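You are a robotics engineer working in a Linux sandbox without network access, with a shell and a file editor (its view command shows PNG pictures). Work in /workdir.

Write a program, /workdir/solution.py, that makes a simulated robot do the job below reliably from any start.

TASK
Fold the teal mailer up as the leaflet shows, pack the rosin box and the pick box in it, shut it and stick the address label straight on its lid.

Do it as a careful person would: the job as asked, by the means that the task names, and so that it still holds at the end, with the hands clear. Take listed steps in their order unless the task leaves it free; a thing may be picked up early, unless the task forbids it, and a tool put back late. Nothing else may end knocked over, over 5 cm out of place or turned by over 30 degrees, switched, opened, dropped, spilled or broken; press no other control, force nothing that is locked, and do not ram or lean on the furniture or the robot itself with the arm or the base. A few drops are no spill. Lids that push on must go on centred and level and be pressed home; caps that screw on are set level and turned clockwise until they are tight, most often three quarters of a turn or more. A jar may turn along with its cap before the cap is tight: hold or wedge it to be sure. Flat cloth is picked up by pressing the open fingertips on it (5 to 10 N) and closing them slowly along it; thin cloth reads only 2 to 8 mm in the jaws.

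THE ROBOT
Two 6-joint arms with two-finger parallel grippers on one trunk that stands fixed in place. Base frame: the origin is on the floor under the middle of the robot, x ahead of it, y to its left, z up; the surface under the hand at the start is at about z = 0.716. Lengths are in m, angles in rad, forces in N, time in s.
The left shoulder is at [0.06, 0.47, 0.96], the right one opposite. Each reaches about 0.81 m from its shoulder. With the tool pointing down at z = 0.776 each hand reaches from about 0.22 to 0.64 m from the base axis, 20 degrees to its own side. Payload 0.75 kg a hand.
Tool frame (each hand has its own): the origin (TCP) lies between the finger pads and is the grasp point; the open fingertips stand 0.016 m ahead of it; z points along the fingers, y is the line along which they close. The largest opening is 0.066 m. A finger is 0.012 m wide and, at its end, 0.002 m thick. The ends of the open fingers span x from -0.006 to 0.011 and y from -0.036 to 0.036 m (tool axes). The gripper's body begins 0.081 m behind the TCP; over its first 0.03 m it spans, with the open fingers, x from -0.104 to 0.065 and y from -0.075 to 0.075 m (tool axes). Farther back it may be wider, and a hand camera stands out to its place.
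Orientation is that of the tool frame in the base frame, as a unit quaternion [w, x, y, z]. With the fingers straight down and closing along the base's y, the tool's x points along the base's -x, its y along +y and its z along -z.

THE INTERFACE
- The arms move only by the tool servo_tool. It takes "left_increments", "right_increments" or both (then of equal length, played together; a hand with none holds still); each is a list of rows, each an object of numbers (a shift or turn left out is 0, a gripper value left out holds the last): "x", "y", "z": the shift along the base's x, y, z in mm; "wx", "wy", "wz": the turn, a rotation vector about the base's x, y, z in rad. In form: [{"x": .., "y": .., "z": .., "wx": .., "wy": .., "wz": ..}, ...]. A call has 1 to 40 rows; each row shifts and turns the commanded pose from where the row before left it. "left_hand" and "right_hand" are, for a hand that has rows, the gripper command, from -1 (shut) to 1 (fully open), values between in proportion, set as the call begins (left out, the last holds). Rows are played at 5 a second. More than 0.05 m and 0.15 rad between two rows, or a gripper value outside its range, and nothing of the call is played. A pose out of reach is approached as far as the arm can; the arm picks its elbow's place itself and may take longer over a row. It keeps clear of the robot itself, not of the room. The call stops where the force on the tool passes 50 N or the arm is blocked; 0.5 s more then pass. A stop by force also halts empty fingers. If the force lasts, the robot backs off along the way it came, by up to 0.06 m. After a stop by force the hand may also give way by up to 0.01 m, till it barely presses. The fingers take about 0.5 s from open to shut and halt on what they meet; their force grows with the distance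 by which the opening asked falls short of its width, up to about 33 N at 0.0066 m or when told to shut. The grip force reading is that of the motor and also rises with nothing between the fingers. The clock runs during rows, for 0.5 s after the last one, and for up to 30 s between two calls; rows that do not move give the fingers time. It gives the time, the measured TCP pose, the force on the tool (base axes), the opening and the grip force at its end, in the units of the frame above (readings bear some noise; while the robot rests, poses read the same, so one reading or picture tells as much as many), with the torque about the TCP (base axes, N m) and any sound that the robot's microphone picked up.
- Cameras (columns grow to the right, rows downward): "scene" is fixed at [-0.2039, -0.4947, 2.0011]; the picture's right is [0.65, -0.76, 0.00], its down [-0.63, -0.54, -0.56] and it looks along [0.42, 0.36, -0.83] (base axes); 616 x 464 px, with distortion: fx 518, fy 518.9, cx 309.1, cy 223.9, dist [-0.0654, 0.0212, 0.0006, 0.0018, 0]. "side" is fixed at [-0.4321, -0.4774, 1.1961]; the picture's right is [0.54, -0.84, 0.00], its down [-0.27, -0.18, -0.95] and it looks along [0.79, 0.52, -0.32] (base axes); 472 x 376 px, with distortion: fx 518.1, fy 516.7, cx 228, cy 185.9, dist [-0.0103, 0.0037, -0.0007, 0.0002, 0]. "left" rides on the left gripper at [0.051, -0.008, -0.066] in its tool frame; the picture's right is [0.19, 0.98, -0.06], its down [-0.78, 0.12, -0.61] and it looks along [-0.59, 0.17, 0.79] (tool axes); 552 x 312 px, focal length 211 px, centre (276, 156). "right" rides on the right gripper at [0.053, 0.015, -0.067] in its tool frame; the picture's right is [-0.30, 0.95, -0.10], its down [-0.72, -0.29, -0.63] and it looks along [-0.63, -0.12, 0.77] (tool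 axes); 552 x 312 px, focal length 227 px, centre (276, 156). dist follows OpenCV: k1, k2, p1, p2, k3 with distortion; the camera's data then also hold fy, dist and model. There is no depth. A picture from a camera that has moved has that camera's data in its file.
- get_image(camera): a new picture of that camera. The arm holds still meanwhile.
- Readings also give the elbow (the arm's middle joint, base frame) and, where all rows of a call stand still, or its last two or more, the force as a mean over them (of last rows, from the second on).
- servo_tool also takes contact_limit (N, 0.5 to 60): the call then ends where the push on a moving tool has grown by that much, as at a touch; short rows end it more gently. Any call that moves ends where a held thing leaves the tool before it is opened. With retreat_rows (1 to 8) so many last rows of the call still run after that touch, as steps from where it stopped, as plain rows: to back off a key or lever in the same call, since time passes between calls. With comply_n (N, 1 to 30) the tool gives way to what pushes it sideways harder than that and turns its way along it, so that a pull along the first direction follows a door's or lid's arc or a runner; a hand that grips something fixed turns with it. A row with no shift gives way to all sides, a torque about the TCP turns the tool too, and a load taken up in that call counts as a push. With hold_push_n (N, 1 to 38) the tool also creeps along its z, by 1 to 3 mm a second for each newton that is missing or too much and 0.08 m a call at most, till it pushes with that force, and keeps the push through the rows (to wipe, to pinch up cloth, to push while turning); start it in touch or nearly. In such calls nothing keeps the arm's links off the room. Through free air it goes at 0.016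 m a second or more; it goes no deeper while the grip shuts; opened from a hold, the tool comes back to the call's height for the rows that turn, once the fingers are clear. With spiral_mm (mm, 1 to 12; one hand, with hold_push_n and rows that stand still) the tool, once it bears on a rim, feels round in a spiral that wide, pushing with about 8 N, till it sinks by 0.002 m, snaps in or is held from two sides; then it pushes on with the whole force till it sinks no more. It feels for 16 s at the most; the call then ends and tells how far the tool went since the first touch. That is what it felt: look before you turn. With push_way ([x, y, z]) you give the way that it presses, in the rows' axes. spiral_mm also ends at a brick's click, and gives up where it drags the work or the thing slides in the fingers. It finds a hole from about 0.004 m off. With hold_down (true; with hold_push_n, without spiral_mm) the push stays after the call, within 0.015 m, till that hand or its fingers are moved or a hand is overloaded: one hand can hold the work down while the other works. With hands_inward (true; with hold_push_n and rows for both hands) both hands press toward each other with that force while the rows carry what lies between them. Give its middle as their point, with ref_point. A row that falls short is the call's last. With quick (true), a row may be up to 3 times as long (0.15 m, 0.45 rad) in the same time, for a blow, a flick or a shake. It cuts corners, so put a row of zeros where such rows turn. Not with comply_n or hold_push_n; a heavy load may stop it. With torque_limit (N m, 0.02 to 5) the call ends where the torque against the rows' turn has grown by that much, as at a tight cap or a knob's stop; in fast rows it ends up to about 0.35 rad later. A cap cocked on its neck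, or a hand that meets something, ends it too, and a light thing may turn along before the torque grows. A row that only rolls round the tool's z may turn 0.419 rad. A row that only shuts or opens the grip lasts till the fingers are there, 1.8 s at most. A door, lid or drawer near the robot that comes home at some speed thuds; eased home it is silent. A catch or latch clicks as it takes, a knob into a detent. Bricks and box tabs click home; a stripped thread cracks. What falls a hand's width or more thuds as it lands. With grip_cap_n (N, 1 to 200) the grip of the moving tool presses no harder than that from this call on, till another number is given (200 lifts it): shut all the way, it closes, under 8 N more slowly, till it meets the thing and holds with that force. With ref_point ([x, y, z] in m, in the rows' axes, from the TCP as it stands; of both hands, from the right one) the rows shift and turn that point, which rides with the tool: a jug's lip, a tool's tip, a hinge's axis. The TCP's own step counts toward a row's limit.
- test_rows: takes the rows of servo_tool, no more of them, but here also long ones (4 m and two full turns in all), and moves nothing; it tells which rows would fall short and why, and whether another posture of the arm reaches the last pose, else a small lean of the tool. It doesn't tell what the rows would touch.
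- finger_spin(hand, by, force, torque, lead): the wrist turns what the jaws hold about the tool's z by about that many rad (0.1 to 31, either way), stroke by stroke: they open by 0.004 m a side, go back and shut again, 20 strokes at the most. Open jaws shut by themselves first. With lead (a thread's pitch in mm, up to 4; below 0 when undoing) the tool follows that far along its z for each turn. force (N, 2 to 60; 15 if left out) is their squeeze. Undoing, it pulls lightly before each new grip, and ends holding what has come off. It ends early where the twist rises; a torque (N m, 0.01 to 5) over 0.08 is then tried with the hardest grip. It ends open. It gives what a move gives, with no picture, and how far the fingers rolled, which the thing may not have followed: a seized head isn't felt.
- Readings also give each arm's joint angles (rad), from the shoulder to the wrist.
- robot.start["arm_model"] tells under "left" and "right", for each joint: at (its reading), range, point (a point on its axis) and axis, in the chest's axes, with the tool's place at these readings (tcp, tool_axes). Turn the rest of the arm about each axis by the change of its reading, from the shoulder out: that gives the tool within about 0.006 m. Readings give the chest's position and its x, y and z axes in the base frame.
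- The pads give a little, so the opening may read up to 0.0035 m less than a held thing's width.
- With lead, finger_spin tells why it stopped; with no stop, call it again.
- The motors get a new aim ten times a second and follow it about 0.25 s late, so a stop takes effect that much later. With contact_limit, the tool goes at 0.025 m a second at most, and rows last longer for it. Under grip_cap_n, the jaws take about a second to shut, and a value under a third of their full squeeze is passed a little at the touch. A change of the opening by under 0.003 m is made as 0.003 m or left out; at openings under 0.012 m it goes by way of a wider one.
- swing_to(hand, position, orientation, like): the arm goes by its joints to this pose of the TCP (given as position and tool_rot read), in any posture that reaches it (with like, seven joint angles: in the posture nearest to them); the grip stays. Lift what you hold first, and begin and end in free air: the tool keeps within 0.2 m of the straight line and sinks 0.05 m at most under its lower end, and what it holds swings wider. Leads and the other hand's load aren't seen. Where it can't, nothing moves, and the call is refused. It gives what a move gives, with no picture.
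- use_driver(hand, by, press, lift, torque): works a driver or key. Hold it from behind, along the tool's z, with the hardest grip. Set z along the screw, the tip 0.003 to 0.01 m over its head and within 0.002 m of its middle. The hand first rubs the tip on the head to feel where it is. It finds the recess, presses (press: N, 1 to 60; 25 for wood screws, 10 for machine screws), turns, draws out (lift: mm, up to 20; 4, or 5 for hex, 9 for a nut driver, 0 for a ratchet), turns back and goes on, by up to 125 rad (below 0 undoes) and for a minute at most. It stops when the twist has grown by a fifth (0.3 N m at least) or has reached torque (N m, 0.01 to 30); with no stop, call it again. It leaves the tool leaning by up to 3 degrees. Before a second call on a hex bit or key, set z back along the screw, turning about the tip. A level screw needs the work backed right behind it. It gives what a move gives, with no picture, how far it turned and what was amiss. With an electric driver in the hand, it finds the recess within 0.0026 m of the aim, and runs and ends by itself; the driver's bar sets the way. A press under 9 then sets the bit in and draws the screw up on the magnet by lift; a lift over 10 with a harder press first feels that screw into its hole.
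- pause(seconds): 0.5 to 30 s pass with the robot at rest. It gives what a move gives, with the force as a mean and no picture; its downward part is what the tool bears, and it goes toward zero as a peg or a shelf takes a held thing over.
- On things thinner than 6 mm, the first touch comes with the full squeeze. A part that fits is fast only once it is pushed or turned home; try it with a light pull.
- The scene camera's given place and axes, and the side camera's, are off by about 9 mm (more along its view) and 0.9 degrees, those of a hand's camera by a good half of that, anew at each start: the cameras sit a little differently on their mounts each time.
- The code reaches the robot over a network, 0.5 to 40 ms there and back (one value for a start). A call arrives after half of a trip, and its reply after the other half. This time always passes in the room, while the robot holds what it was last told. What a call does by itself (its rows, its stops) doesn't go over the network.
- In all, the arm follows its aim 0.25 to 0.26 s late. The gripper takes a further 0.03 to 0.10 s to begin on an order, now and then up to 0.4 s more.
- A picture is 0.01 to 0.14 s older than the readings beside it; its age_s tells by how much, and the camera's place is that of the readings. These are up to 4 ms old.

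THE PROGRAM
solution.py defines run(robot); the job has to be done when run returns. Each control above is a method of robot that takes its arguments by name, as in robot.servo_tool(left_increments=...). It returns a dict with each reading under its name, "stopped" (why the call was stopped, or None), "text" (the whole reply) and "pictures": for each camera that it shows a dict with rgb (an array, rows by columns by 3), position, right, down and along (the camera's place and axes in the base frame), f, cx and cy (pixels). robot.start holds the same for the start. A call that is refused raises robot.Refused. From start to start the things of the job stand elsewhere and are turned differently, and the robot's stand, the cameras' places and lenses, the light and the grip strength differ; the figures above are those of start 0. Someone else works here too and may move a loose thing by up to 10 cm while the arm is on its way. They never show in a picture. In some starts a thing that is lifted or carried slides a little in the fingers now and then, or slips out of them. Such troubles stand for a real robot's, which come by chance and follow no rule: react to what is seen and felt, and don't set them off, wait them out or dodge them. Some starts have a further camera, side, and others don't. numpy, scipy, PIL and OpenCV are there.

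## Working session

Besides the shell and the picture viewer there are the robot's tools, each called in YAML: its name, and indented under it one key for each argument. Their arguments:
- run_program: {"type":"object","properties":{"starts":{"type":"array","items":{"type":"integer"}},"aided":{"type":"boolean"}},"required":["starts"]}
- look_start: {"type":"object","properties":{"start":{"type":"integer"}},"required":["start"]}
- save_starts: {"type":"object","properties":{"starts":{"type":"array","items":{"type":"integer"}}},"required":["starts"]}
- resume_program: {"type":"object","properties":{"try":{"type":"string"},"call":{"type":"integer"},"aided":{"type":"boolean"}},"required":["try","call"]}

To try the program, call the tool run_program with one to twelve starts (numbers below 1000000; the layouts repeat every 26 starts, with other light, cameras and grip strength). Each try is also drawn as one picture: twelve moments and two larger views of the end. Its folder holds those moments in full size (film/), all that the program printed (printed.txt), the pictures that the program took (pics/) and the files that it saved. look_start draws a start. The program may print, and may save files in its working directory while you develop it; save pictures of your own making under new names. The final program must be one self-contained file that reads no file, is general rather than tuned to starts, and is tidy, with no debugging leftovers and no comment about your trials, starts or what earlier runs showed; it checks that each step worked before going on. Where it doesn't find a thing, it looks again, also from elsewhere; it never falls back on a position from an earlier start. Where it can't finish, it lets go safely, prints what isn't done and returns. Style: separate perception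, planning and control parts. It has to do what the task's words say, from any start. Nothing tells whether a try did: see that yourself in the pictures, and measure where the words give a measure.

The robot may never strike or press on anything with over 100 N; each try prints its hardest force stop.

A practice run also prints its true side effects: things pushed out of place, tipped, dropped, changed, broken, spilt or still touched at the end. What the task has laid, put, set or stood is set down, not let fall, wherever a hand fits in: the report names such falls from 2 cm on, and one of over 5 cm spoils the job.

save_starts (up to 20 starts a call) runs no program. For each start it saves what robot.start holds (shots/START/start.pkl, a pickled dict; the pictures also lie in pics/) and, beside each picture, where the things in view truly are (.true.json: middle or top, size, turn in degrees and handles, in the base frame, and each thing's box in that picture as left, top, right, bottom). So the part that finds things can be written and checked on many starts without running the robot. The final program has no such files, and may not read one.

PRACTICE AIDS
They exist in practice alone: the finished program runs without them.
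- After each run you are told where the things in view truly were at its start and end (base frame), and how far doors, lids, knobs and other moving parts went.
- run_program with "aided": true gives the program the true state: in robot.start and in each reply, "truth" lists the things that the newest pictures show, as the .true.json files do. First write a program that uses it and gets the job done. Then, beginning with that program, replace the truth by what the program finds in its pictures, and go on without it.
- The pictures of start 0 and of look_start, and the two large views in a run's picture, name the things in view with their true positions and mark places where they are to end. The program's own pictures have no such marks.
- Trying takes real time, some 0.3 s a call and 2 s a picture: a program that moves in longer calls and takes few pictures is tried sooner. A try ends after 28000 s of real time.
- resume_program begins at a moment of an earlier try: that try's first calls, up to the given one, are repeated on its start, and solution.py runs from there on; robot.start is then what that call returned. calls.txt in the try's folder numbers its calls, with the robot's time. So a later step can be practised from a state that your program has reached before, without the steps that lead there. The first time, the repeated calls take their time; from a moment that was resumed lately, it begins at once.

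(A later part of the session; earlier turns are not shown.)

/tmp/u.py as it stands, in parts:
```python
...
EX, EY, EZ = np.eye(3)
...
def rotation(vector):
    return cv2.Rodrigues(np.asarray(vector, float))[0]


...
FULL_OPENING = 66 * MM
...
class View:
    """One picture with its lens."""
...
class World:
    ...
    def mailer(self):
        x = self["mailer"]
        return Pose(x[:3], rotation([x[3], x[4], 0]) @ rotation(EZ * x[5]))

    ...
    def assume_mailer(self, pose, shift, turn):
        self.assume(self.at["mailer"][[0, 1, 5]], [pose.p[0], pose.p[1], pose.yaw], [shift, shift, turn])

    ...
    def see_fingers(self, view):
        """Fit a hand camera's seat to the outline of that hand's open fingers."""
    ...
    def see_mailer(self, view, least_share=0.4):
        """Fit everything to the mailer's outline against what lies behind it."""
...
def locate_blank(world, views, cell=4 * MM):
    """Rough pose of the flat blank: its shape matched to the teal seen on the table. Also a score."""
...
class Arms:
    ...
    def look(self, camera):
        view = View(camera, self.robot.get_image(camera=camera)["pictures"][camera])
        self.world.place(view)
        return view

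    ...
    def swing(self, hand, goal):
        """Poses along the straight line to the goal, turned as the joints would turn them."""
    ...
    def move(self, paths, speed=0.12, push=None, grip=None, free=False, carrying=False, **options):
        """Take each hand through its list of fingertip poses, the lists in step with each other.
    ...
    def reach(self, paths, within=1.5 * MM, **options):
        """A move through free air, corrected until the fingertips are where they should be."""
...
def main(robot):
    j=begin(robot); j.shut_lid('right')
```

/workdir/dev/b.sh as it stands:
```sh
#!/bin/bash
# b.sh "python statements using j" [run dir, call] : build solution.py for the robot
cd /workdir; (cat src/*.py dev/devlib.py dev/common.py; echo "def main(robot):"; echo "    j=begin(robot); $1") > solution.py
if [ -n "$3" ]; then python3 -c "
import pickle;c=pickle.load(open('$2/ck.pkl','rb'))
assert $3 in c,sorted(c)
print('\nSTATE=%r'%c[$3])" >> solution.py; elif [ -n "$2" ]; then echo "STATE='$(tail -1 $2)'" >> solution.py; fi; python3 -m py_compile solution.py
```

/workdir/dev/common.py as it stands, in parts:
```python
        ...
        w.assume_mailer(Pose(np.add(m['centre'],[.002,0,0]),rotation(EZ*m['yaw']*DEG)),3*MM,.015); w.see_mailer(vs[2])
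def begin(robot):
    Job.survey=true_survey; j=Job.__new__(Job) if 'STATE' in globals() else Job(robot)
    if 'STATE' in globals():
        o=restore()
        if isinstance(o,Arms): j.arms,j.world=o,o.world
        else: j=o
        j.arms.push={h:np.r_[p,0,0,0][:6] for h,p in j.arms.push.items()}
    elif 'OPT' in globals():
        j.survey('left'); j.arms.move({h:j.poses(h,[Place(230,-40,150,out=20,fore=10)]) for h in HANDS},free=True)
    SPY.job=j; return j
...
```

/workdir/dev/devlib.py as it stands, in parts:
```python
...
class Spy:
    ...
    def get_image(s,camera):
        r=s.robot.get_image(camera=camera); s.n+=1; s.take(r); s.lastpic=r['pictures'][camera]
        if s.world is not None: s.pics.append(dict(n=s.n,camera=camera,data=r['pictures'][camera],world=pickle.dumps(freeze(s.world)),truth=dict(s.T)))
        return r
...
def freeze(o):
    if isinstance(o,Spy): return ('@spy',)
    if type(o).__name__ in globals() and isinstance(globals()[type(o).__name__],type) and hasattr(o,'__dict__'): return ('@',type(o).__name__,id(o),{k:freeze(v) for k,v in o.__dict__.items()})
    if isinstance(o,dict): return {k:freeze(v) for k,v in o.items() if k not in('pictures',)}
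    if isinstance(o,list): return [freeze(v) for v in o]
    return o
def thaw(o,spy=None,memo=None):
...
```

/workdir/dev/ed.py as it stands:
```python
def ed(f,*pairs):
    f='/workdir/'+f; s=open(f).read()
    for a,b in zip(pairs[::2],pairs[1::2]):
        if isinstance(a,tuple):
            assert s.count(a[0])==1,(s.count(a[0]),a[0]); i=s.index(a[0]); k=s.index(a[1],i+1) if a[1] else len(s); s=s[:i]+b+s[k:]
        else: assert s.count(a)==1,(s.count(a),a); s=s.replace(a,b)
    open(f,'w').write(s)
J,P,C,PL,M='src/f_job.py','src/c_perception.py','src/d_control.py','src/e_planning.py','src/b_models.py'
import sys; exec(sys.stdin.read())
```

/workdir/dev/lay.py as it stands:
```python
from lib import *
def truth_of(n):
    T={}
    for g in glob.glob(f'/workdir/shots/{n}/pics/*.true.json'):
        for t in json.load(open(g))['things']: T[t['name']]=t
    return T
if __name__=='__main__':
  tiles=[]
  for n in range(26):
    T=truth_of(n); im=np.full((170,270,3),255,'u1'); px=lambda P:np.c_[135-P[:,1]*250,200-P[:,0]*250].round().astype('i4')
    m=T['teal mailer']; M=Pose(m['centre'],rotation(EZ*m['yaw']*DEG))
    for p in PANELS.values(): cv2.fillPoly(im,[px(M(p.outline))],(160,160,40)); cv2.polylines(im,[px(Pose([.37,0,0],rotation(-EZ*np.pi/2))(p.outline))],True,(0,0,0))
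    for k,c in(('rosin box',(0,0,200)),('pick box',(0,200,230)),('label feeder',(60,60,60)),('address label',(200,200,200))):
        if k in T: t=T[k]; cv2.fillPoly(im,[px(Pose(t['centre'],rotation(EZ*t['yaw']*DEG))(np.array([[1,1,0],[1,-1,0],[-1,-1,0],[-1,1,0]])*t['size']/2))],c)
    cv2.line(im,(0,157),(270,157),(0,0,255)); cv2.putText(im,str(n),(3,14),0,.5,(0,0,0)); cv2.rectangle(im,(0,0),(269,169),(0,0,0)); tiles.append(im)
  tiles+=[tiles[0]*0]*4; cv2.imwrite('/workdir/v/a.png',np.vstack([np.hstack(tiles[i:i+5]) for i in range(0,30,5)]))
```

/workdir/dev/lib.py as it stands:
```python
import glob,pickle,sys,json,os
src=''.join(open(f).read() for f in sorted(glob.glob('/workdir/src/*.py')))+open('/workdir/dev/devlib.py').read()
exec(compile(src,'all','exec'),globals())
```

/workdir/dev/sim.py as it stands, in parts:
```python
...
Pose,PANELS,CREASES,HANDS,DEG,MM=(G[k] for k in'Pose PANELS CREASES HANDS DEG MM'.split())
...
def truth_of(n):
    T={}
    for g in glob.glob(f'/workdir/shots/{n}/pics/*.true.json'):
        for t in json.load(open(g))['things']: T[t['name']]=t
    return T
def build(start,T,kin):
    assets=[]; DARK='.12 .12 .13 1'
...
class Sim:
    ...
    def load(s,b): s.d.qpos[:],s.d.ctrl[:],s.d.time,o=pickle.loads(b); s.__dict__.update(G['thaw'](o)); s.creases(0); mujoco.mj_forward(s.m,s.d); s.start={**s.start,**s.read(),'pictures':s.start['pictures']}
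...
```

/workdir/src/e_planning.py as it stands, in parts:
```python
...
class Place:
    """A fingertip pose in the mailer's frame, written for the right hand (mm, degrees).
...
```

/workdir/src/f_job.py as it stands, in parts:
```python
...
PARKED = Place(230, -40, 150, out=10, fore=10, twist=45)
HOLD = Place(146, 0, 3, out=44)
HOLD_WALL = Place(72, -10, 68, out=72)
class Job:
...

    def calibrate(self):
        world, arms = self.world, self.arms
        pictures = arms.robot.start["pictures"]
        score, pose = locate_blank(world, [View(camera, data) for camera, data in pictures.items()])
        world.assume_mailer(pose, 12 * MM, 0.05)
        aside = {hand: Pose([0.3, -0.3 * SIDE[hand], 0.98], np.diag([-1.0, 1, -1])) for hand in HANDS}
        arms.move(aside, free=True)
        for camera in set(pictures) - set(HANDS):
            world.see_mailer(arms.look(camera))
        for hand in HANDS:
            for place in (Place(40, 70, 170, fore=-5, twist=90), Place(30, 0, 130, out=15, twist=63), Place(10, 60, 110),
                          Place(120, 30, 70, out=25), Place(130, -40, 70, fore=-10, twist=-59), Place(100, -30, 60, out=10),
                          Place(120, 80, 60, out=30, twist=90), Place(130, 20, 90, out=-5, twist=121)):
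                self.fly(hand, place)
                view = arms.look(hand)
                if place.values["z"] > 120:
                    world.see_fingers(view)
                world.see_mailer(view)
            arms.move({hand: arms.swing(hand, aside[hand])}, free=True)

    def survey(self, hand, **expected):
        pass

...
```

View /workdir/v/a.png

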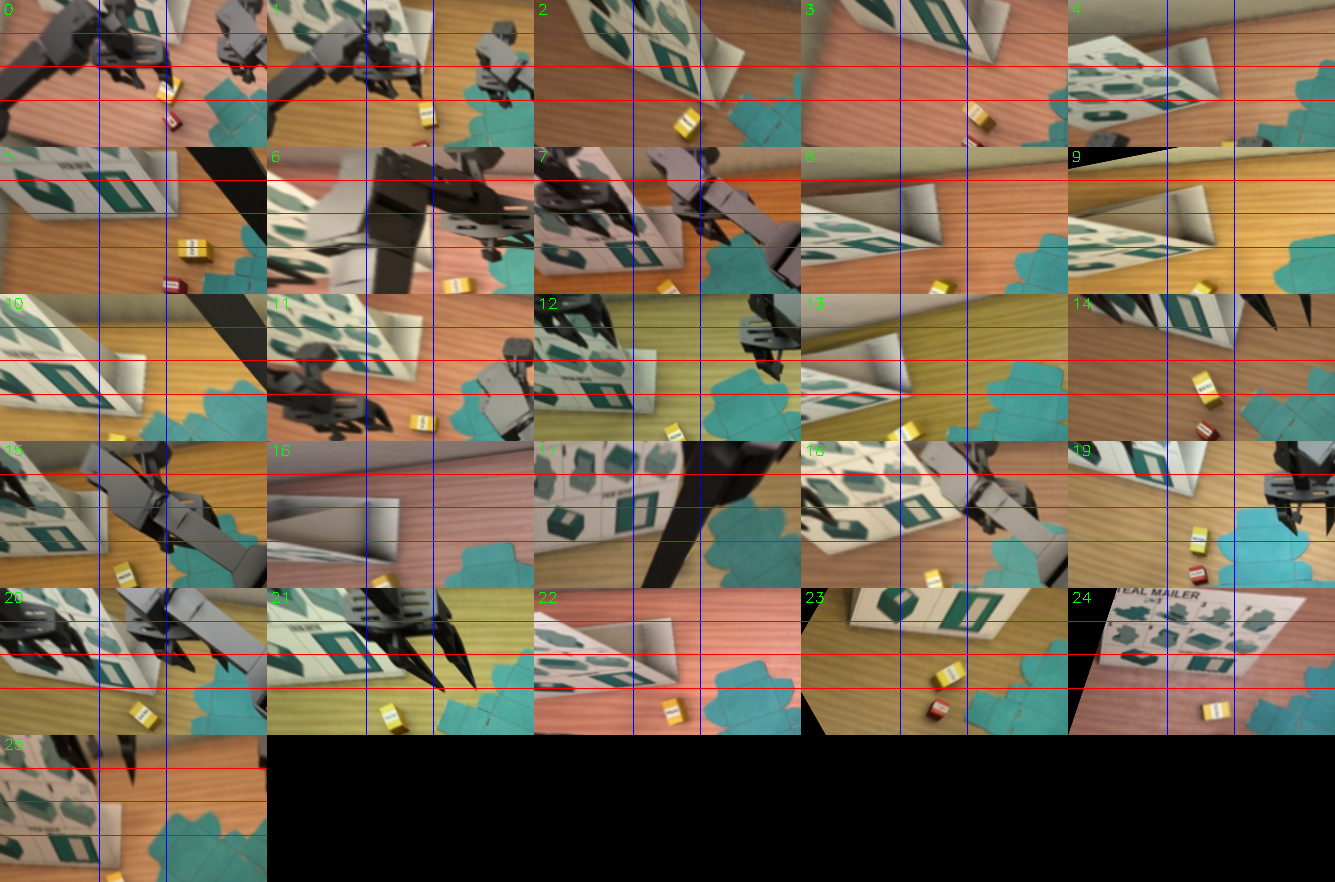

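```bash
cd /workdir && df -h /workdir | tail -1 && du -sh runs && (cd dev; python3 - <<'E'
from lay import truth_of
for n in range(26):
    t=truth_of(n).get('mailer leaflet')
    if t: print(n,t['centre'],t['size'],t['yaw'])
E
) ; python3 dev/ed.py <<'E'
ed(J,("    def calibrate(self)","    def survey("),'''    def tour(self, hand, frame, places):
        """A picture from each of the places that the hand can reach."""
        for place in places:
            try:
                self.arms.move({hand: self.arms.swing(hand, frame * place.pose(hand))}, speed=0.2, free=True,
                               grip={hand: FULL_OPENING})
            except Trouble:
                continue
            yield self.arms.look(hand)
        self.arms.move({hand: self.arms.swing(hand, self.ahead() * ASIDE.pose(hand))}, speed=0.2, free=True)

    def ahead(self, x=0.385, y=0.0):
        return Pose([x, y, self.world.mailer.p[2]], rotation(-EZ * np.pi / 2))

    def calibrate(self):
        world, arms = self.world, self.arms
        pictures = arms.robot.start["pictures"]
        self.fixed = sorted(set(pictures) - set(HANDS))
        score, pose = locate_blank(world, [View(camera, data) for camera, data in pictures.items()])
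        world.assume_mailer(pose, 12 * MM, 0.05)
        arms.move({hand: self.ahead() * ASIDE.pose(hand) for hand in HANDS}, free=True)
        for camera in self.fixed:
            world.see_mailer(arms.look(camera))
        frame = self.ahead(*np.clip(pose([0, 0.03, 0])[:2], (0.32, -0.08), (0.37, 0.06)))
        for hand in HANDS:
            for count, view in enumerate(self.tour(hand, frame, CALIBRATION)):
                if count < 2:
                    world.see_fingers(view)
                world.see_mailer(view)

    def look_around(self):
        return [view for hand in HANDS for view in self.tour(hand, self.ahead(), OVERLOOK)]

''',"HOLD = Place(146",'''ASIDE = Place(300, -85, 260)
CALIBRATION = (Place(40, 50, 170, fore=-5, twist=90), Place(30, -10, 130, out=15, twist=63), Place(10, 40, 110),
               Place(115, 10, 70, out=25), Place(120, -50, 75, fore=-10, twist=-59), Place(100, -40, 60, out=10),
               Place(110, 60, 65, out=30, twist=90), Place(120, 0, 90, out=-5, twist=121), Place(100, -20, 200, out=10, fore=12, twist=100))
OVERLOOK = (Place(200, -45, 210), Place(350, -45, 210), Place(500, -65, 210))
HOLD = Place(146''')
ed('dev/devlib.py',"data=r['pictures'][camera],world=pickle.dumps(freeze(s.world))","data={**r['pictures'][camera],'rgb':cv2.imencode('.png',r['pictures'][camera]['rgb'])[1]},world=pickle.dumps(freeze(s.world))")
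E
cat >> dev/lib.py <<'E'
def load_pics(d):
    P=pickle.load(open(f'/workdir/{d}/pics.pkl' if d[0]!='/' else d+'/pics.pkl','rb'))
    for p in P:
        if p['data']['rgb'].ndim<3: p['data']['rgb']=cv2.imdecode(p['data']['rgb'],1)
        p['world']=thaw(pickle.loads(p['world']))
    return P
def load_ck(d,n=None):
    c=pickle.load(open(f'/workdir/{d}/ck.pkl','rb')); n,T,o=pickle.loads(zlib.decompress(base64.b64decode(c[max(c) if n is None else n]))); return T,thaw(o)
E
cat > dev/s0.sh <<'E'
#!/bin/bash
# s0.sh start "python statements using j" outname [sim options] : my stand-in, the start's own layout
cd /workdir; export OMP_NUM_THREADS=1 OPENBLAS_NUM_THREADS=1; S=$1; C="$2"; O=/tmp/$3; shift 3
(cat src/*.py dev/devlib.py dev/common.py; echo "def main(robot):"; echo "    j=begin(robot,False); $C") > $O.py
python3 dev/sim.py $S src=$O.py out=$O err=1 "$@" ; cut -c1-${CUT:-200} $O/log.txt | tail -${TAIL:-200}
E
chmod +x dev/s0.sh; sed -i "s/^def begin(robot):/def begin(robot,quick=True):/;s/elif 'OPT' in globals():/elif 'OPT' in globals() and quick:/" dev/common.py
for s in 0 3 19 23 16; do dev/s0.sh $s "j.calibrate();j.look_around()" c | grep -E "^sim|\{.+\}|LIMIT|EXC|tight|see.* 0\.[0-5]" | cut -c1-150; done
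```

```text
/dev/vda        252G  2.4G   79G   3% /
796M	runs
12 [0.544, 0.549, 0.847] [0.42, 0.193, 0.265] -93.0
18 [0.611, 0.446, 0.844] [0.42, 0.193, 0.265] -75.0
22 [0.581, 0.471, 0.845] [0.42, 0.193, 0.265] -84.0
sim 78s real 13s calls 51 END back=-3 lid=3 LBE=1 LW=10 RBE=1 RO=-1 RW=1 M328,-73,721/-141
1 L -215,-304,257 e1,0,-3 w66.0 R 162,162,258 e0,0,-2 w66.0 | back=-3 lid=3 LBE=1 LW=3 RBE=1 RO=-1 RW=1 M327,-73,721/-140/tilt1 {!label feeder:lid193 
4 L -22,-15,132 F-3,-16,1 | LW=4 {!label feeder:lid192 !label feeder:tuck282}
6 L -91,-70,71 e0,0,3 | LW=5 M327,-73,721/-140 {!label feeder:lid193 !label feeder:tuck279}
7 see left 168 0.92 est [327.3 -77.7 722.2] -140.3 dtip [-1.   0.2 -0.3] 
8 L -49,-113,73 | LW=6 {!label feeder:lid192 !label feeder:tuck289}
10 L -44,-91,59 | LW=7 {!label feeder:lid192 !label feeder:tuck287}
11 see left 167 0.9 est [326.9 -78.4 722.2] -140.3 dtip [-0.1  0.2 -0.2] 
12 L -128,-35,62 | LW=8 {!label feeder:lid192 !label feeder:tuck285}
14 L -88,-80,87 | LW=9 {!label feeder:lid193 !label feeder:tuck286}
16 L -59,-78,197 | M327,-73,722/-140/tilt1 {!label feeder:lid180 !label feeder:tuck287}
18 L -220,-308,259 | M328,-73,721/-140 {!label feeder:lid192 !label feeder:tuck289}
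19 R -24,73,169 e-1,-1,3 | LW=10 M328,-73,721/-140/tilt1 {!label feeder:lid192 !label feeder:tuck286}
21 R 15,27,128 | M328,-73,721/-140 {!label feeder:lid192 !label feeder:tuck270}
23 R -36,44,107 | M328,-73,721/-140/tilt1 {!label feeder:lid193 !label feeder:tuck285}
25 R 55,106,68 | {!label feeder:lid193 !label feeder:tuck285}
27 R 105,71,73 | M328,-73,722/-140/tilt1 {!label feeder:lid192 !label feeder:tuck267}
28 see right 94 0.93 est [328.7 -78.5 722.4] -140.2 dtip [ 0.3 -1.1 -0.4] 
29 R 85,62,58 | M328,-73,721/-140 {!label feeder:lid193 !label feeder:tuck286}
30 see right 115 0.82 est [328.4 -78.6 722.4] -140.3 dtip [0.2 0.4 0.2] 
31 R 13,130,65 e-1,-3,3 | {!label feeder:lid193 !label feeder:tuck288 R:label4}
33 R 68,103,87 | M328,-73,721/-140/tilt1 {!label feeder:lid193 !label feeder:tuck286}
35 R 69,75,197 | M328,-73,722/-140/tilt1 {!label feeder:lid193 !label feeder:tuck288}
37 R 163,153,260 | M328,-73,722/-141/tilt1 {!label feeder:lid193 !label feeder:tuck289}
38 L -187,-205,212 e0,1,2 | {!label feeder:lid180 !label feeder:tuck287}
40 L -283,-322,209 | {!label feeder:lid193 !label feeder:tuck287}
42 L -363,-450,209 | M328,-73,721/-141/tilt1 {!label feeder:lid180 !label feeder:tuck271}
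44 L -220,-309,263 e0,0,3 | M328,-73,722/-141/tilt1 {!label feeder:lid193 !label feeder:tuck288}
45 R 68,101,211 | M328,-73,721/-141 {!label feeder:lid193 !label feeder:tuck287}
47 R 164,217,209 | M328,-73,722/-141/tilt1 {!label feeder:lid193 !label feeder:tuck283}
49 R 276,321,209 | M328,-73,721/-141/tilt1 {!label feeder:lid193 !label feeder:tuck282}
51 R 163,153,262 | M328,-73,721/-141 {!label feeder:lid193 !label feeder:tuck281}
sim 78s real 17s calls 51 END back=-1 lid=1 LBE=1 M326,-181,725/-88
4 L -125,28,132 F-16,-9,0 | M329,-174,725/-88 {!back:label feeder372 !label feeder:lid312 !label feeder:RBE168 !label feeder:RW336 !label feeder:tuck7
6 L -207,49,74 e0,0,3 | {!back:label feeder372 !label feeder:lid310 !label feeder:RBE167 !label feeder:RW300 !label feeder:tuck120}
8 L -215,-11,77 | M329,-175,725/-88 {!back:label feeder372 !label feeder:lid314 !label feeder:RBE169 !label feeder:RW319 !label feeder:tuck74}
10 L -195,0,63 | tuck=1 M328,-175,725/-88 {!back:label feeder372 !label feeder:lid311 !label feeder:RBE169 !label feeder:RW318 !label feeder:tuck120}
12 L -202,101,67 | {!back:label feeder372 !label feeder:lid315 !label feeder:RBE169 !label feeder:RW318 !label feeder:tuck130}
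14 L -215,42,91 F-13,-8,2 | M328,-176,725/-88 {!back:label feeder376 !label feeder:lid314 !label feeder:RBE169 !label feeder:RW313 !label feeder:tuck7
15 see left 58 0.81 est [ 332.2 -176.7  721. ] -87.9 dtip [-1.4  0.2  1. ] 
16 L -196,21,202 | {!back:label feeder372 !label feeder:lid314 !label feeder:RBE169 !label feeder:RW338 !label feeder:tuck121}
18 L -476,-14,259 | M328,-177,725/-88 {!back:label feeder372 !label feeder:lid314 !label feeder:RBE168 !label feeder:RW338 !label feeder:tuck121}
19 R -54,86,173 e-1,0,2 | {!back:label feeder372 !label feeder:lid316 !label feeder:RBE168 !label feeder:RW319 !label feeder:tuck139}
21 R -66,28,133 | {!back:label feeder372 !label feeder:lid316 !label feeder:RBE168 !label feeder:RW319 !label feeder:tuck122}
22 see right 122 0.83 est [ 330.  -176.4  722.1] -88.0 dtip [0.1 1.6 0.5] 
23 R -83,79,110 | M327,-178,725/-88 {!back:label feeder376 !label feeder:lid314 !label feeder:RBE168 !label feeder:RW318 !label feeder:tuck139}
25 R 20,45,71 | {!back:label feeder371 !label feeder:lid316 !label feeder:RBE169 !label feeder:RW305 !label feeder:tuck138}
27 R 24,-15,76 | {!back:label feeder371 !label feeder:lid317 !label feeder:RBE169 !label feeder:RW319 !label feeder:tuck138}
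29 R 4,-4,60 | M327,-179,725/-88 {!back:label feeder371 !label feeder:lid317 !label feeder:RBE168 !label feeder:RW319 !label feeder:tuck139}
30 see right 126 1.0 est [ 329.9 -176.3  723.1] -88.0 dtip [-0.   0.5 -0.2] 
31 R 0,82,76 e-17,-13,11 F-1,-16,18 w65.0 | {!back:label feeder371 !label feeder:lid317 !label feeder:RBE169 !label feeder:RW337 !label feeder:tuck139
33 R 27,34,89 w66.0 | {!back:label feeder371 !label feeder:lid315 !label feeder:RBE169 !label feeder:RW311 !label feeder:tuck139 R:label11}
34 see right 84 0.67 est [ 329.6 -176.1  723.3] -88.0 dtip [-0.5  0.1  0.7] 
35 R 5,16,199 | {!back:label feeder370 !label feeder:lid317 !label feeder:RBE170 !label feeder:RW331 !label feeder:tuck137}
37 R 123,-33,259 | M327,-180,725/-88 {!back:label feeder374 !label feeder:lid318 !label feeder:RBE169 !label feeder:RW328 !label feeder:tuck139}
38 L -375,24,212 e1,0,2 | {!back:label feeder371 !label feeder:lid318 !label feeder:RBE168 !label feeder:RW320 !label feeder:tuck139}
40 L -526,30,209 | M326,-180,725/-88 {!back:label feeder370 !label feeder:lid320 !label feeder:RBE168 !label feeder:RW319 !label feeder:tuck139}
42 L -677,15,209 | {!back:label feeder371 !label feeder:lid321 !label feeder:RBE169 !label feeder:RW308 !label feeder:tuck139}
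44 L -477,-12,263 e0,0,3 | M326,-181,725/-88 {!back:label feeder370 !label feeder:lid314 !label feeder:RBE170 !label feeder:RW317 !label feeder:tuck13
45 R 23,11,211 | {!back:label feeder370 !label feeder:lid317 !label feeder:RBE170 !label feeder:RW308 !label feeder:tuck139}
47 R 174,5,209 | {!back:label feeder370 !label feeder:lid317 !label feeder:RBE170 !label feeder:RW336 !label feeder:tuck139}
49 R 323,-20,209 | {!back:label feeder370 !label feeder:lid321 !label feeder:RBE170 !label feeder:RW318 !label feeder:tuck138}
51 R 122,-33,262 e0,0,2 | {!back:label feeder370 !label feeder:lid316 !label feeder:RBE162 !label feeder:RW334 !label feeder:tuck139}
sim 78s real 7s calls 51 END  M309,104,722/-87
7 see left 185 0.98 est [306.3 105.3 720.6] -86.9 dtip [1.1 0.4 0.3] 
9 see left 140 0.99 est [306.4 105.2 720.6] -86.9 dtip [-0.2  0.3 -0.4] 
11 see left 149 0.93 est [305.9 104.6 721.6] -86.9 dtip [1.  1.1 0.1] 
13 see left 83 0.98 est [306.2 104.8 721.2] -86.9 dtip [ 0.2 -0.6  0.2] 
17 see left 118 0.99 est [306.2 104.8 721.2] -86.9 dtip [-0.2  0.7  0.1] 
19 see left 112 0.97 est [306.4 104.9 721.1] -86.9 dtip [0.1 0.2 0.9] 
21 see left 209 0.99 est [306.5 105.  721. ] -87.0 dtip [-0.3  0.1 -0.2] 
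28 see right 92 0.88 est [307.7 104.6 720.5] -86.9 dtip [ 0.2 -0.3  0.3] 
30 see right 233 0.92 est [307.5 104.8 720.5] -86.9 dtip [ 0.2 -0.4 -0. ] 
36 see right 174 0.99 est [307.3 104.8 720.1] -86.9 dtip [ 0.7 -0.3  0.2] 
sim 84s real 7s calls 55 END  M342,9,726/-114
7 see left 162 0.98 est [346.2   9.4 725.9] -113.1 dtip [0.8 0.5 0.5] 
11 see left 181 0.86 est [346.    9.8 726.1] -113.1 dtip [-0.1  0.5  0.2] 
13 see left 92 0.94 est [346.3  10.  726.3] -113.1 dtip [ 0.3 -0.  -0.5] 
15 see left 166 0.78 est [346.3  10.  726.1] -113.1 dtip [ 0.1 -0.2  0.2] 
17 see left 100 0.87 est [346.2   9.9 726. ] -113.1 dtip [-0.2  1.   0.3] 
19 see left 86 0.97 est [346.2   9.9 725.9] -113.1 dtip [-0.3  0.   0.2] 
21 see left 179 0.99 est [346.3  10.  725.8] -113.1 dtip [-0.1  0.1  0. ] 
26 see right 183 0.97 est [344.5   9.  725.9] -113.3 dtip [0.5 0.2 0.4] 
28 see right 153 0.99 est [344.5   9.1 725.9] -113.3 dtip [ 0.1  0.  -0.2] 
30 see right 184 0.95 est [343.4   9.6 725.8] -113.4 dtip [-0.7  2.   0.2] 
34 see right 177 0.89 est [343.1   9.5 725.8] -113.4 dtip [0.2 0.3 0.4] 
36 see right 131 1.0 est [342.8   9.4 725.5] -113.5 dtip [-0.7  0.9  0.2] 
38 see right 104 0.96 est [342.8   9.4 725.5] -113.4 dtip [0.2 0.1 0.7] 
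40 see right 177 0.98 est [342.8   9.2 725.6] -113.4 dtip [ 0.4 -0.  -0.6] 
sim 84s real 7s calls 55 END  M231,-13,719/-82
7 see left 192 0.99 est [229.6 -15.9 715.9] -82.1 dtip [0.5 0.7 0.1] 
9 see left 152 0.99 est [229.7 -16.7 716.1] -82.0 dtip [-0.2  0.6  0.2] 
17 see left 125 0.99 est [229.6 -16.5 716.9] -82.1 dtip [ 0.5  0.8 -0.2] 
21 see left 178 1.0 est [229.8 -16.3 716.9] -82.1 dtip [-0.5  0.2 -0.1] 
28 see right 104 0.97 est [230.3 -16.1 717.1] -82.1 dtip [ 0.4  0.4 -0.1] 
34 see right 184 0.91 est [229.7 -15.5 717.6] -82.1 dtip [ 0.2 -0.1 -0.2] 
38 see right 87 0.95 est [229.8 -15.2 717.7] -82.1 dtip [0.1 0.1 0.4] 
40 see right 147 0.99 est [229.9 -15.1 717.7] -82.1 dtip [ 0.3 -0.1  0. ] 
```

```bash
cd /workdir && python3 dev/ed.py <<'E'
ed('dev/sim.py',"        for t in json.load(open(g))['things']: T[t['name']]=t\n","        for t in json.load(open(g))['things']: T[t['name']]=t\n    l=T['address label']; a=l['yaw']*DEG; T['label feeder']=dict(name='label feeder',centre=[l['centre'][0]-.04*np.sin(a),l['centre'][1]+.04*np.cos(a),0],yaw=l['yaw'],size=[.12,.118,.075])\n")
E
dev/b.sh "j.calibrate();j.look_around();[j.arms.look(c) for c in j.fixed]"
```

```text
(no output)
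```

run_program:
  starts: [0,2,3,5,6,7,13,15,16,19,23,25]
  aided: true

```text
start 0: the program ran to its end; ended at 84 s after 53 calls; force stops 0; side effects: none; picture: runs/056_start0/film.png
truly, at the start (base frame, m): teal mailer middle [0.327, -0.073, 0.718], turned -140.0 degrees; rosin box middle [0.394, 0.195, 0.727], turned -141.0 degrees; teal mailer inside top [0.33, -0.076, 0.719], turned -140.0 degrees; pick box middle [0.488, 0.203, 0.726], turned -116.0 degrees; address label middle [0.288, -0.418, 0.791], turned -102.0 degrees; teal mailer back wall middle [0.382, -0.139, 0.718], turned to -0.0 degrees (shut 90.0, open 0.0); teal mailer lid middle [0.435, -0.204, 0.718], turned to -0.0 degrees (shut 90.0, open 0.0); teal mailer right back ear middle [0.293, -0.21, 0.718], turned to 0.0 degrees (shut 90.0, open 0.0); teal mailer right lid wing middle [0.354, -0.271, 0.718], turned to 0.0 degrees (shut 90.0, open 0.0); teal mailer left back ear middle [0.468, -0.065, 0.718], turned to 0.0 degrees (shut 90.0, open 0.0); teal mailer left lid wing middle [0.516, -0.137, 0.718], turned to 0.0 degrees (shut 90.0, open 0.0); teal mailer tuck flap middle [0.486, -0.265, 0.718], turned to -0.0 degrees (shut 90.0, open 0.0); teal mailer right outer wall middle [0.231, -0.153, 0.718], turned to -0.0 degrees (shut 90.0, open 0.0); teal mailer left front ear middle [0.361, 0.064, 0.718], turned to -0.0 degrees (shut 90.0, open 0.0); teal mailer right wall top middle [0.204, -0.175, 0.718], turned to 0.0 degrees (shut 90.0, open 0.0); teal mailer left outer wall middle [0.424, 0.007, 0.718], turned to -0.0 degrees (shut 90.0, open 0.0)
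truly, at the end (base frame, m): teal mailer middle [0.327, -0.073, 0.718], turned -140.0 degrees; rosin box middle [0.394, 0.195, 0.727], turned -141.0 degrees; teal mailer inside top [0.33, -0.076, 0.719], turned -140.0 degrees; pick box middle [0.488, 0.203, 0.726], turned -116.0 degrees; label feeder middle [0.328, -0.427, 0.754], turned -102.0 degrees; teal mailer right lid wing middle [0.354, -0.271, 0.718], turned to 0.0 degrees (shut 90.0, open 0.0); teal mailer right back ear middle [0.293, -0.21, 0.718], turned to 0.0 degrees (shut 90.0, open 0.0); teal mailer right wall top middle [0.204, -0.175, 0.718], turned to 0.0 degrees (shut 90.0, open 0.0); teal mailer right inner wall middle [0.177, -0.197, 0.718], turned to 0.0 degrees (shut 90.0, open 0.0); teal mailer right outer wall middle [0.231, -0.153, 0.718], turned to -0.0 degrees (shut 90.0, open 0.0); teal mailer lid middle [0.435, -0.204, 0.718], turned to -0.0 degrees (shut 90.0, open 0.0); teal mailer back wall middle [0.382, -0.139, 0.718], turned to -0.0 degrees (shut 90.0, open 0.0); teal mailer tuck flap middle [0.486, -0.265, 0.718], turned to -0.0 degrees (shut 90.0, open 0.0); teal mailer right front ear middle [0.186, -0.081, 0.718], turned to -0.0 degrees (shut 90.0, open 0.0); teal mailer left front ear middle [0.361, 0.064, 0.718], turned to -0.0 degrees (shut 90.0, open 0.0); teal mailer left lid wing middle [0.516, -0.137, 0.718], turned to 0.0 degrees (shut 90.0, open 0.0)
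truly, parts that move: teal mailer back wall turns from 90 (shut) to 0 (open) degrees: -0 at the start, -0 to -0 on the way, -0 at the end; teal mailer lid turns from 90 (shut) to 0 (open) degrees: -0 at the start, -0 to -0 on the way, -0 at the end; teal mailer right back ear turns from 90 (shut) to 0 (open) degrees: 0 at the start, 0 to 0 on the way, 0 at the end; teal mailer right lid wing turns from 90 (shut) to 0 (open) degrees: 0 at the start, 0 to 0 on the way, 0 at the end; teal mailer left back ear turns from 90 (shut) to 0 (open) degrees: 0 at the start, 0 to 0 on the way, 0 at the end; teal mailer left lid wing turns from 90 (shut) to 0 (open) degrees: 0 at the start, 0 to 0 on the way, 0 at the end; teal mailer tuck flap turns from 90 (shut) to 0 (open) degrees: -0 at the start, -0 to -0 on the way, -0 at the end; teal mailer right outer wall turns from 90 (shut) to 0 (open) degrees: -0 at the start, -0 to -0 on the way, -0 at the end

start 2: the program ran to its end; ended at 83 s after 53 calls; force stops 0; side effects: none; picture: runs/056_start2/film.png
truly, at the start (base frame, m): teal mailer middle [0.346, -0.091, 0.73], turned -128.0 degrees; rosin box middle [0.319, 0.278, 0.74], turned -120.0 degrees; teal mailer inside top [0.349, -0.094, 0.732], turned -128.0 degrees; pick box middle [0.414, 0.218, 0.738], turned -131.0 degrees; address label middle [0.234, -0.382, 0.804], turned -88.0 degrees; teal mailer right back ear middle [0.342, -0.233, 0.73], turned to 0.0 degrees (shut 90.0, open 0.0); teal mailer right lid wing middle [0.415, -0.278, 0.73], turned to 0.0 degrees (shut 90.0, open 0.0); teal mailer right outer wall middle [0.269, -0.19, 0.73], turned to -0.0 degrees (shut 90.0, open 0.0); teal mailer back wall middle [0.413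, -0.144, 0.73], turned to -0.0 degrees (shut 90.0, open 0.0); teal mailer right wall top middle [0.248, -0.217, 0.73], turned to 0.0 degrees (shut 90.0, open 0.0); label feeder middle [0.274, -0.38, 0.766], turned -88.0 degrees; teal mailer lid middle [0.48, -0.195, 0.73], turned to -0.0 degrees (shut 90.0, open 0.0); teal mailer right inner wall middle [0.227, -0.244, 0.73], turned to 0.0 degrees (shut 90.0, open 0.0); teal mailer left front ear middle [0.35, 0.05, 0.73], turned to -0.0 degrees (shut 90.0, open 0.0); teal mailer front wall middle [0.279, -0.039, 0.73], turned to 0.0 degrees (shut 90.0, open 0.0); teal mailer right front ear middle [0.21, -0.129, 0.73], turned to -0.0 degrees (shut 90.0, open 0.0)
truly, at the end (base frame, m): teal mailer middle [0.346, -0.091, 0.73], turned -128.0 degrees; rosin box middle [0.319, 0.278, 0.74], turned -120.0 degrees; teal mailer inside top [0.349, -0.094, 0.732], turned -128.0 degrees; pick box middle [0.414, 0.218, 0.738], turned -131.0 degrees; address label middle [0.234, -0.382, 0.804], turned -88.0 degrees; label feeder middle [0.274, -0.38, 0.766], turned -88.0 degrees; teal mailer right back ear middle [0.342, -0.233, 0.73], turned to 0.0 degrees (shut 90.0, open 0.0); teal mailer right inner wall middle [0.227, -0.244, 0.73], turned to 0.0 degrees (shut 90.0, open 0.0); teal mailer right wall top middle [0.248, -0.217, 0.73], turned to 0.0 degrees (shut 90.0, open 0.0); teal mailer right outer wall middle [0.269, -0.19, 0.73], turned to -0.0 degrees (shut 90.0, open 0.0); teal mailer right lid wing middle [0.415, -0.278, 0.73], turned to 0.0 degrees (shut 90.0, open 0.0); teal mailer right front ear middle [0.21, -0.129, 0.73], turned to -0.0 degrees (shut 90.0, open 0.0); teal mailer back wall middle [0.413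, -0.144, 0.73], turned to -0.0 degrees (shut 90.0, open 0.0); teal mailer lid middle [0.48, -0.195, 0.73], turned to -0.0 degrees (shut 90.0, open 0.0); teal mailer left front ear middle [0.35, 0.05, 0.73], turned to -0.0 degrees (shut 90.0, open 0.0); teal mailer tuck flap middle [0.543, -0.245, 0.73], turned to -0.0 degrees (shut 90.0, open 0.0)
truly, parts that move: teal mailer right back ear turns from 90 (shut) to 0 (open) degrees: 0 at the start, 0 to 0 on the way, 0 at the end; teal mailer right lid wing turns from 90 (shut) to 0 (open) degrees: 0 at the start, 0 to 0 on the way, 0 at the end; teal mailer right outer wall turns from 90 (shut) to 0 (open) degrees: -0 at the start, -0 to -0 on the way, -0 at the end; teal mailer back wall turns from 90 (shut) to 0 (open) degrees: -0 at the start, -0 to -0 on the way, -0 at the end; teal mailer right wall top turns from 90 (shut) to 0 (open) degrees: 0 at the start, 0 to 0 on the way, 0 at the end; teal mailer lid turns from 90 (shut) to 0 (open) degrees: -0 at the start, -0 to -0 on the way, -0 at the end; teal mailer right inner wall turns from 90 (shut) to 0 (open) degrees: 0 at the start, 0 to 0 on the way, 0 at the end; teal mailer left front ear turns from 90 (shut) to 0 (open) degrees: -0 at the start, -0 to -0 on the way, -0 at the end

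start 3: the program ran to its end; ended at 82 s after 53 calls; force stops 0; side effects: none; picture: runs/056_start3/film.png
truly, at the start (base frame, m): teal mailer middle [0.329, -0.173, 0.724], turned -88.0 degrees; rosin box middle [0.344, 0.181, 0.733], turned -124.0 degrees; teal mailer inside top [0.333, -0.173, 0.726], turned -88.0 degrees; pick box middle [0.439, 0.17, 0.732], turned 140.0 degrees; address label middle [0.272, -0.466, 0.798], turned -111.0 degrees; teal mailer right back ear middle [0.417, -0.284, 0.724], turned to 0.0 degrees (shut 90.0, open 0.0); teal mailer right outer wall middle [0.334, -0.298, 0.724], turned to -0.0 degrees (shut 90.0, open 0.0); teal mailer right wall top middle [0.335, -0.333, 0.724], turned to 0.0 degrees (shut 90.0, open 0.0); teal mailer right lid wing middle [0.502, -0.272, 0.724], turned to 0.0 degrees (shut 90.0, open 0.0); teal mailer left inner wall middle [0.322, 0.021, 0.724], turned to 0.0 degrees (shut 90.0, open 0.0); teal mailer right inner wall middle [0.336, -0.367, 0.724], turned to 0.0 degrees (shut 90.0, open 0.0); teal mailer back wall middle [0.415, -0.17, 0.724], turned to -0.0 degrees (shut 90.0, open 0.0); teal mailer left wall top middle [0.323, -0.014, 0.724], turned to 0.0 degrees (shut 90.0, open 0.0); teal mailer left outer wall middle [0.324, -0.049, 0.724], turned to -0.0 degrees (shut 90.0, open 0.0); teal mailer lid middle [0.498, -0.167, 0.724], turned to -0.0 degrees (shut 90.0, open 0.0); teal mailer right front ear middle [0.249, -0.29, 0.724], turned to -0.0 degrees (shut 90.0, open 0.0)
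truly, at the end (base frame, m): teal mailer middle [0.329, -0.173, 0.724], turned -88.0 degrees; rosin box middle [0.344, 0.181, 0.733], turned -124.0 degrees; teal mailer inside top [0.333, -0.173, 0.726], turned -88.0 degrees; pick box middle [0.439, 0.17, 0.732], turned 140.0 degrees; address label middle [0.272, -0.466, 0.798], turned -111.0 degrees; teal mailer right outer wall middle [0.334, -0.298, 0.724], turned to -0.0 degrees (shut 90.0, open 0.0); teal mailer right wall top middle [0.335, -0.333, 0.724], turned to 0.0 degrees (shut 90.0, open 0.0); teal mailer right front ear middle [0.249, -0.29, 0.724], turned to -0.0 degrees (shut 90.0, open 0.0); teal mailer right inner wall middle [0.336, -0.367, 0.724], turned to 0.0 degrees (shut 90.0, open 0.0); teal mailer right back ear middle [0.417, -0.284, 0.724], turned to 0.0 degrees (shut 90.0, open 0.0); label feeder middle [0.31, -0.48, 0.76], turned -111.0 degrees; teal mailer front wall middle [0.244, -0.177, 0.724], turned to 0.0 degrees (shut 90.0, open 0.0); teal mailer back wall middle [0.415, -0.17, 0.724], turned to -0.0 degrees (shut 90.0, open 0.0); teal mailer right lid wing middle [0.502, -0.272, 0.724], turned to 0.0 degrees (shut 90.0, open 0.0); teal mailer lid middle [0.498, -0.167, 0.724], turned to -0.0 degrees (shut 90.0, open 0.0); teal mailer left front ear middle [0.241, -0.063, 0.724], turned to -0.0 degrees (shut 90.0, open 0.0)
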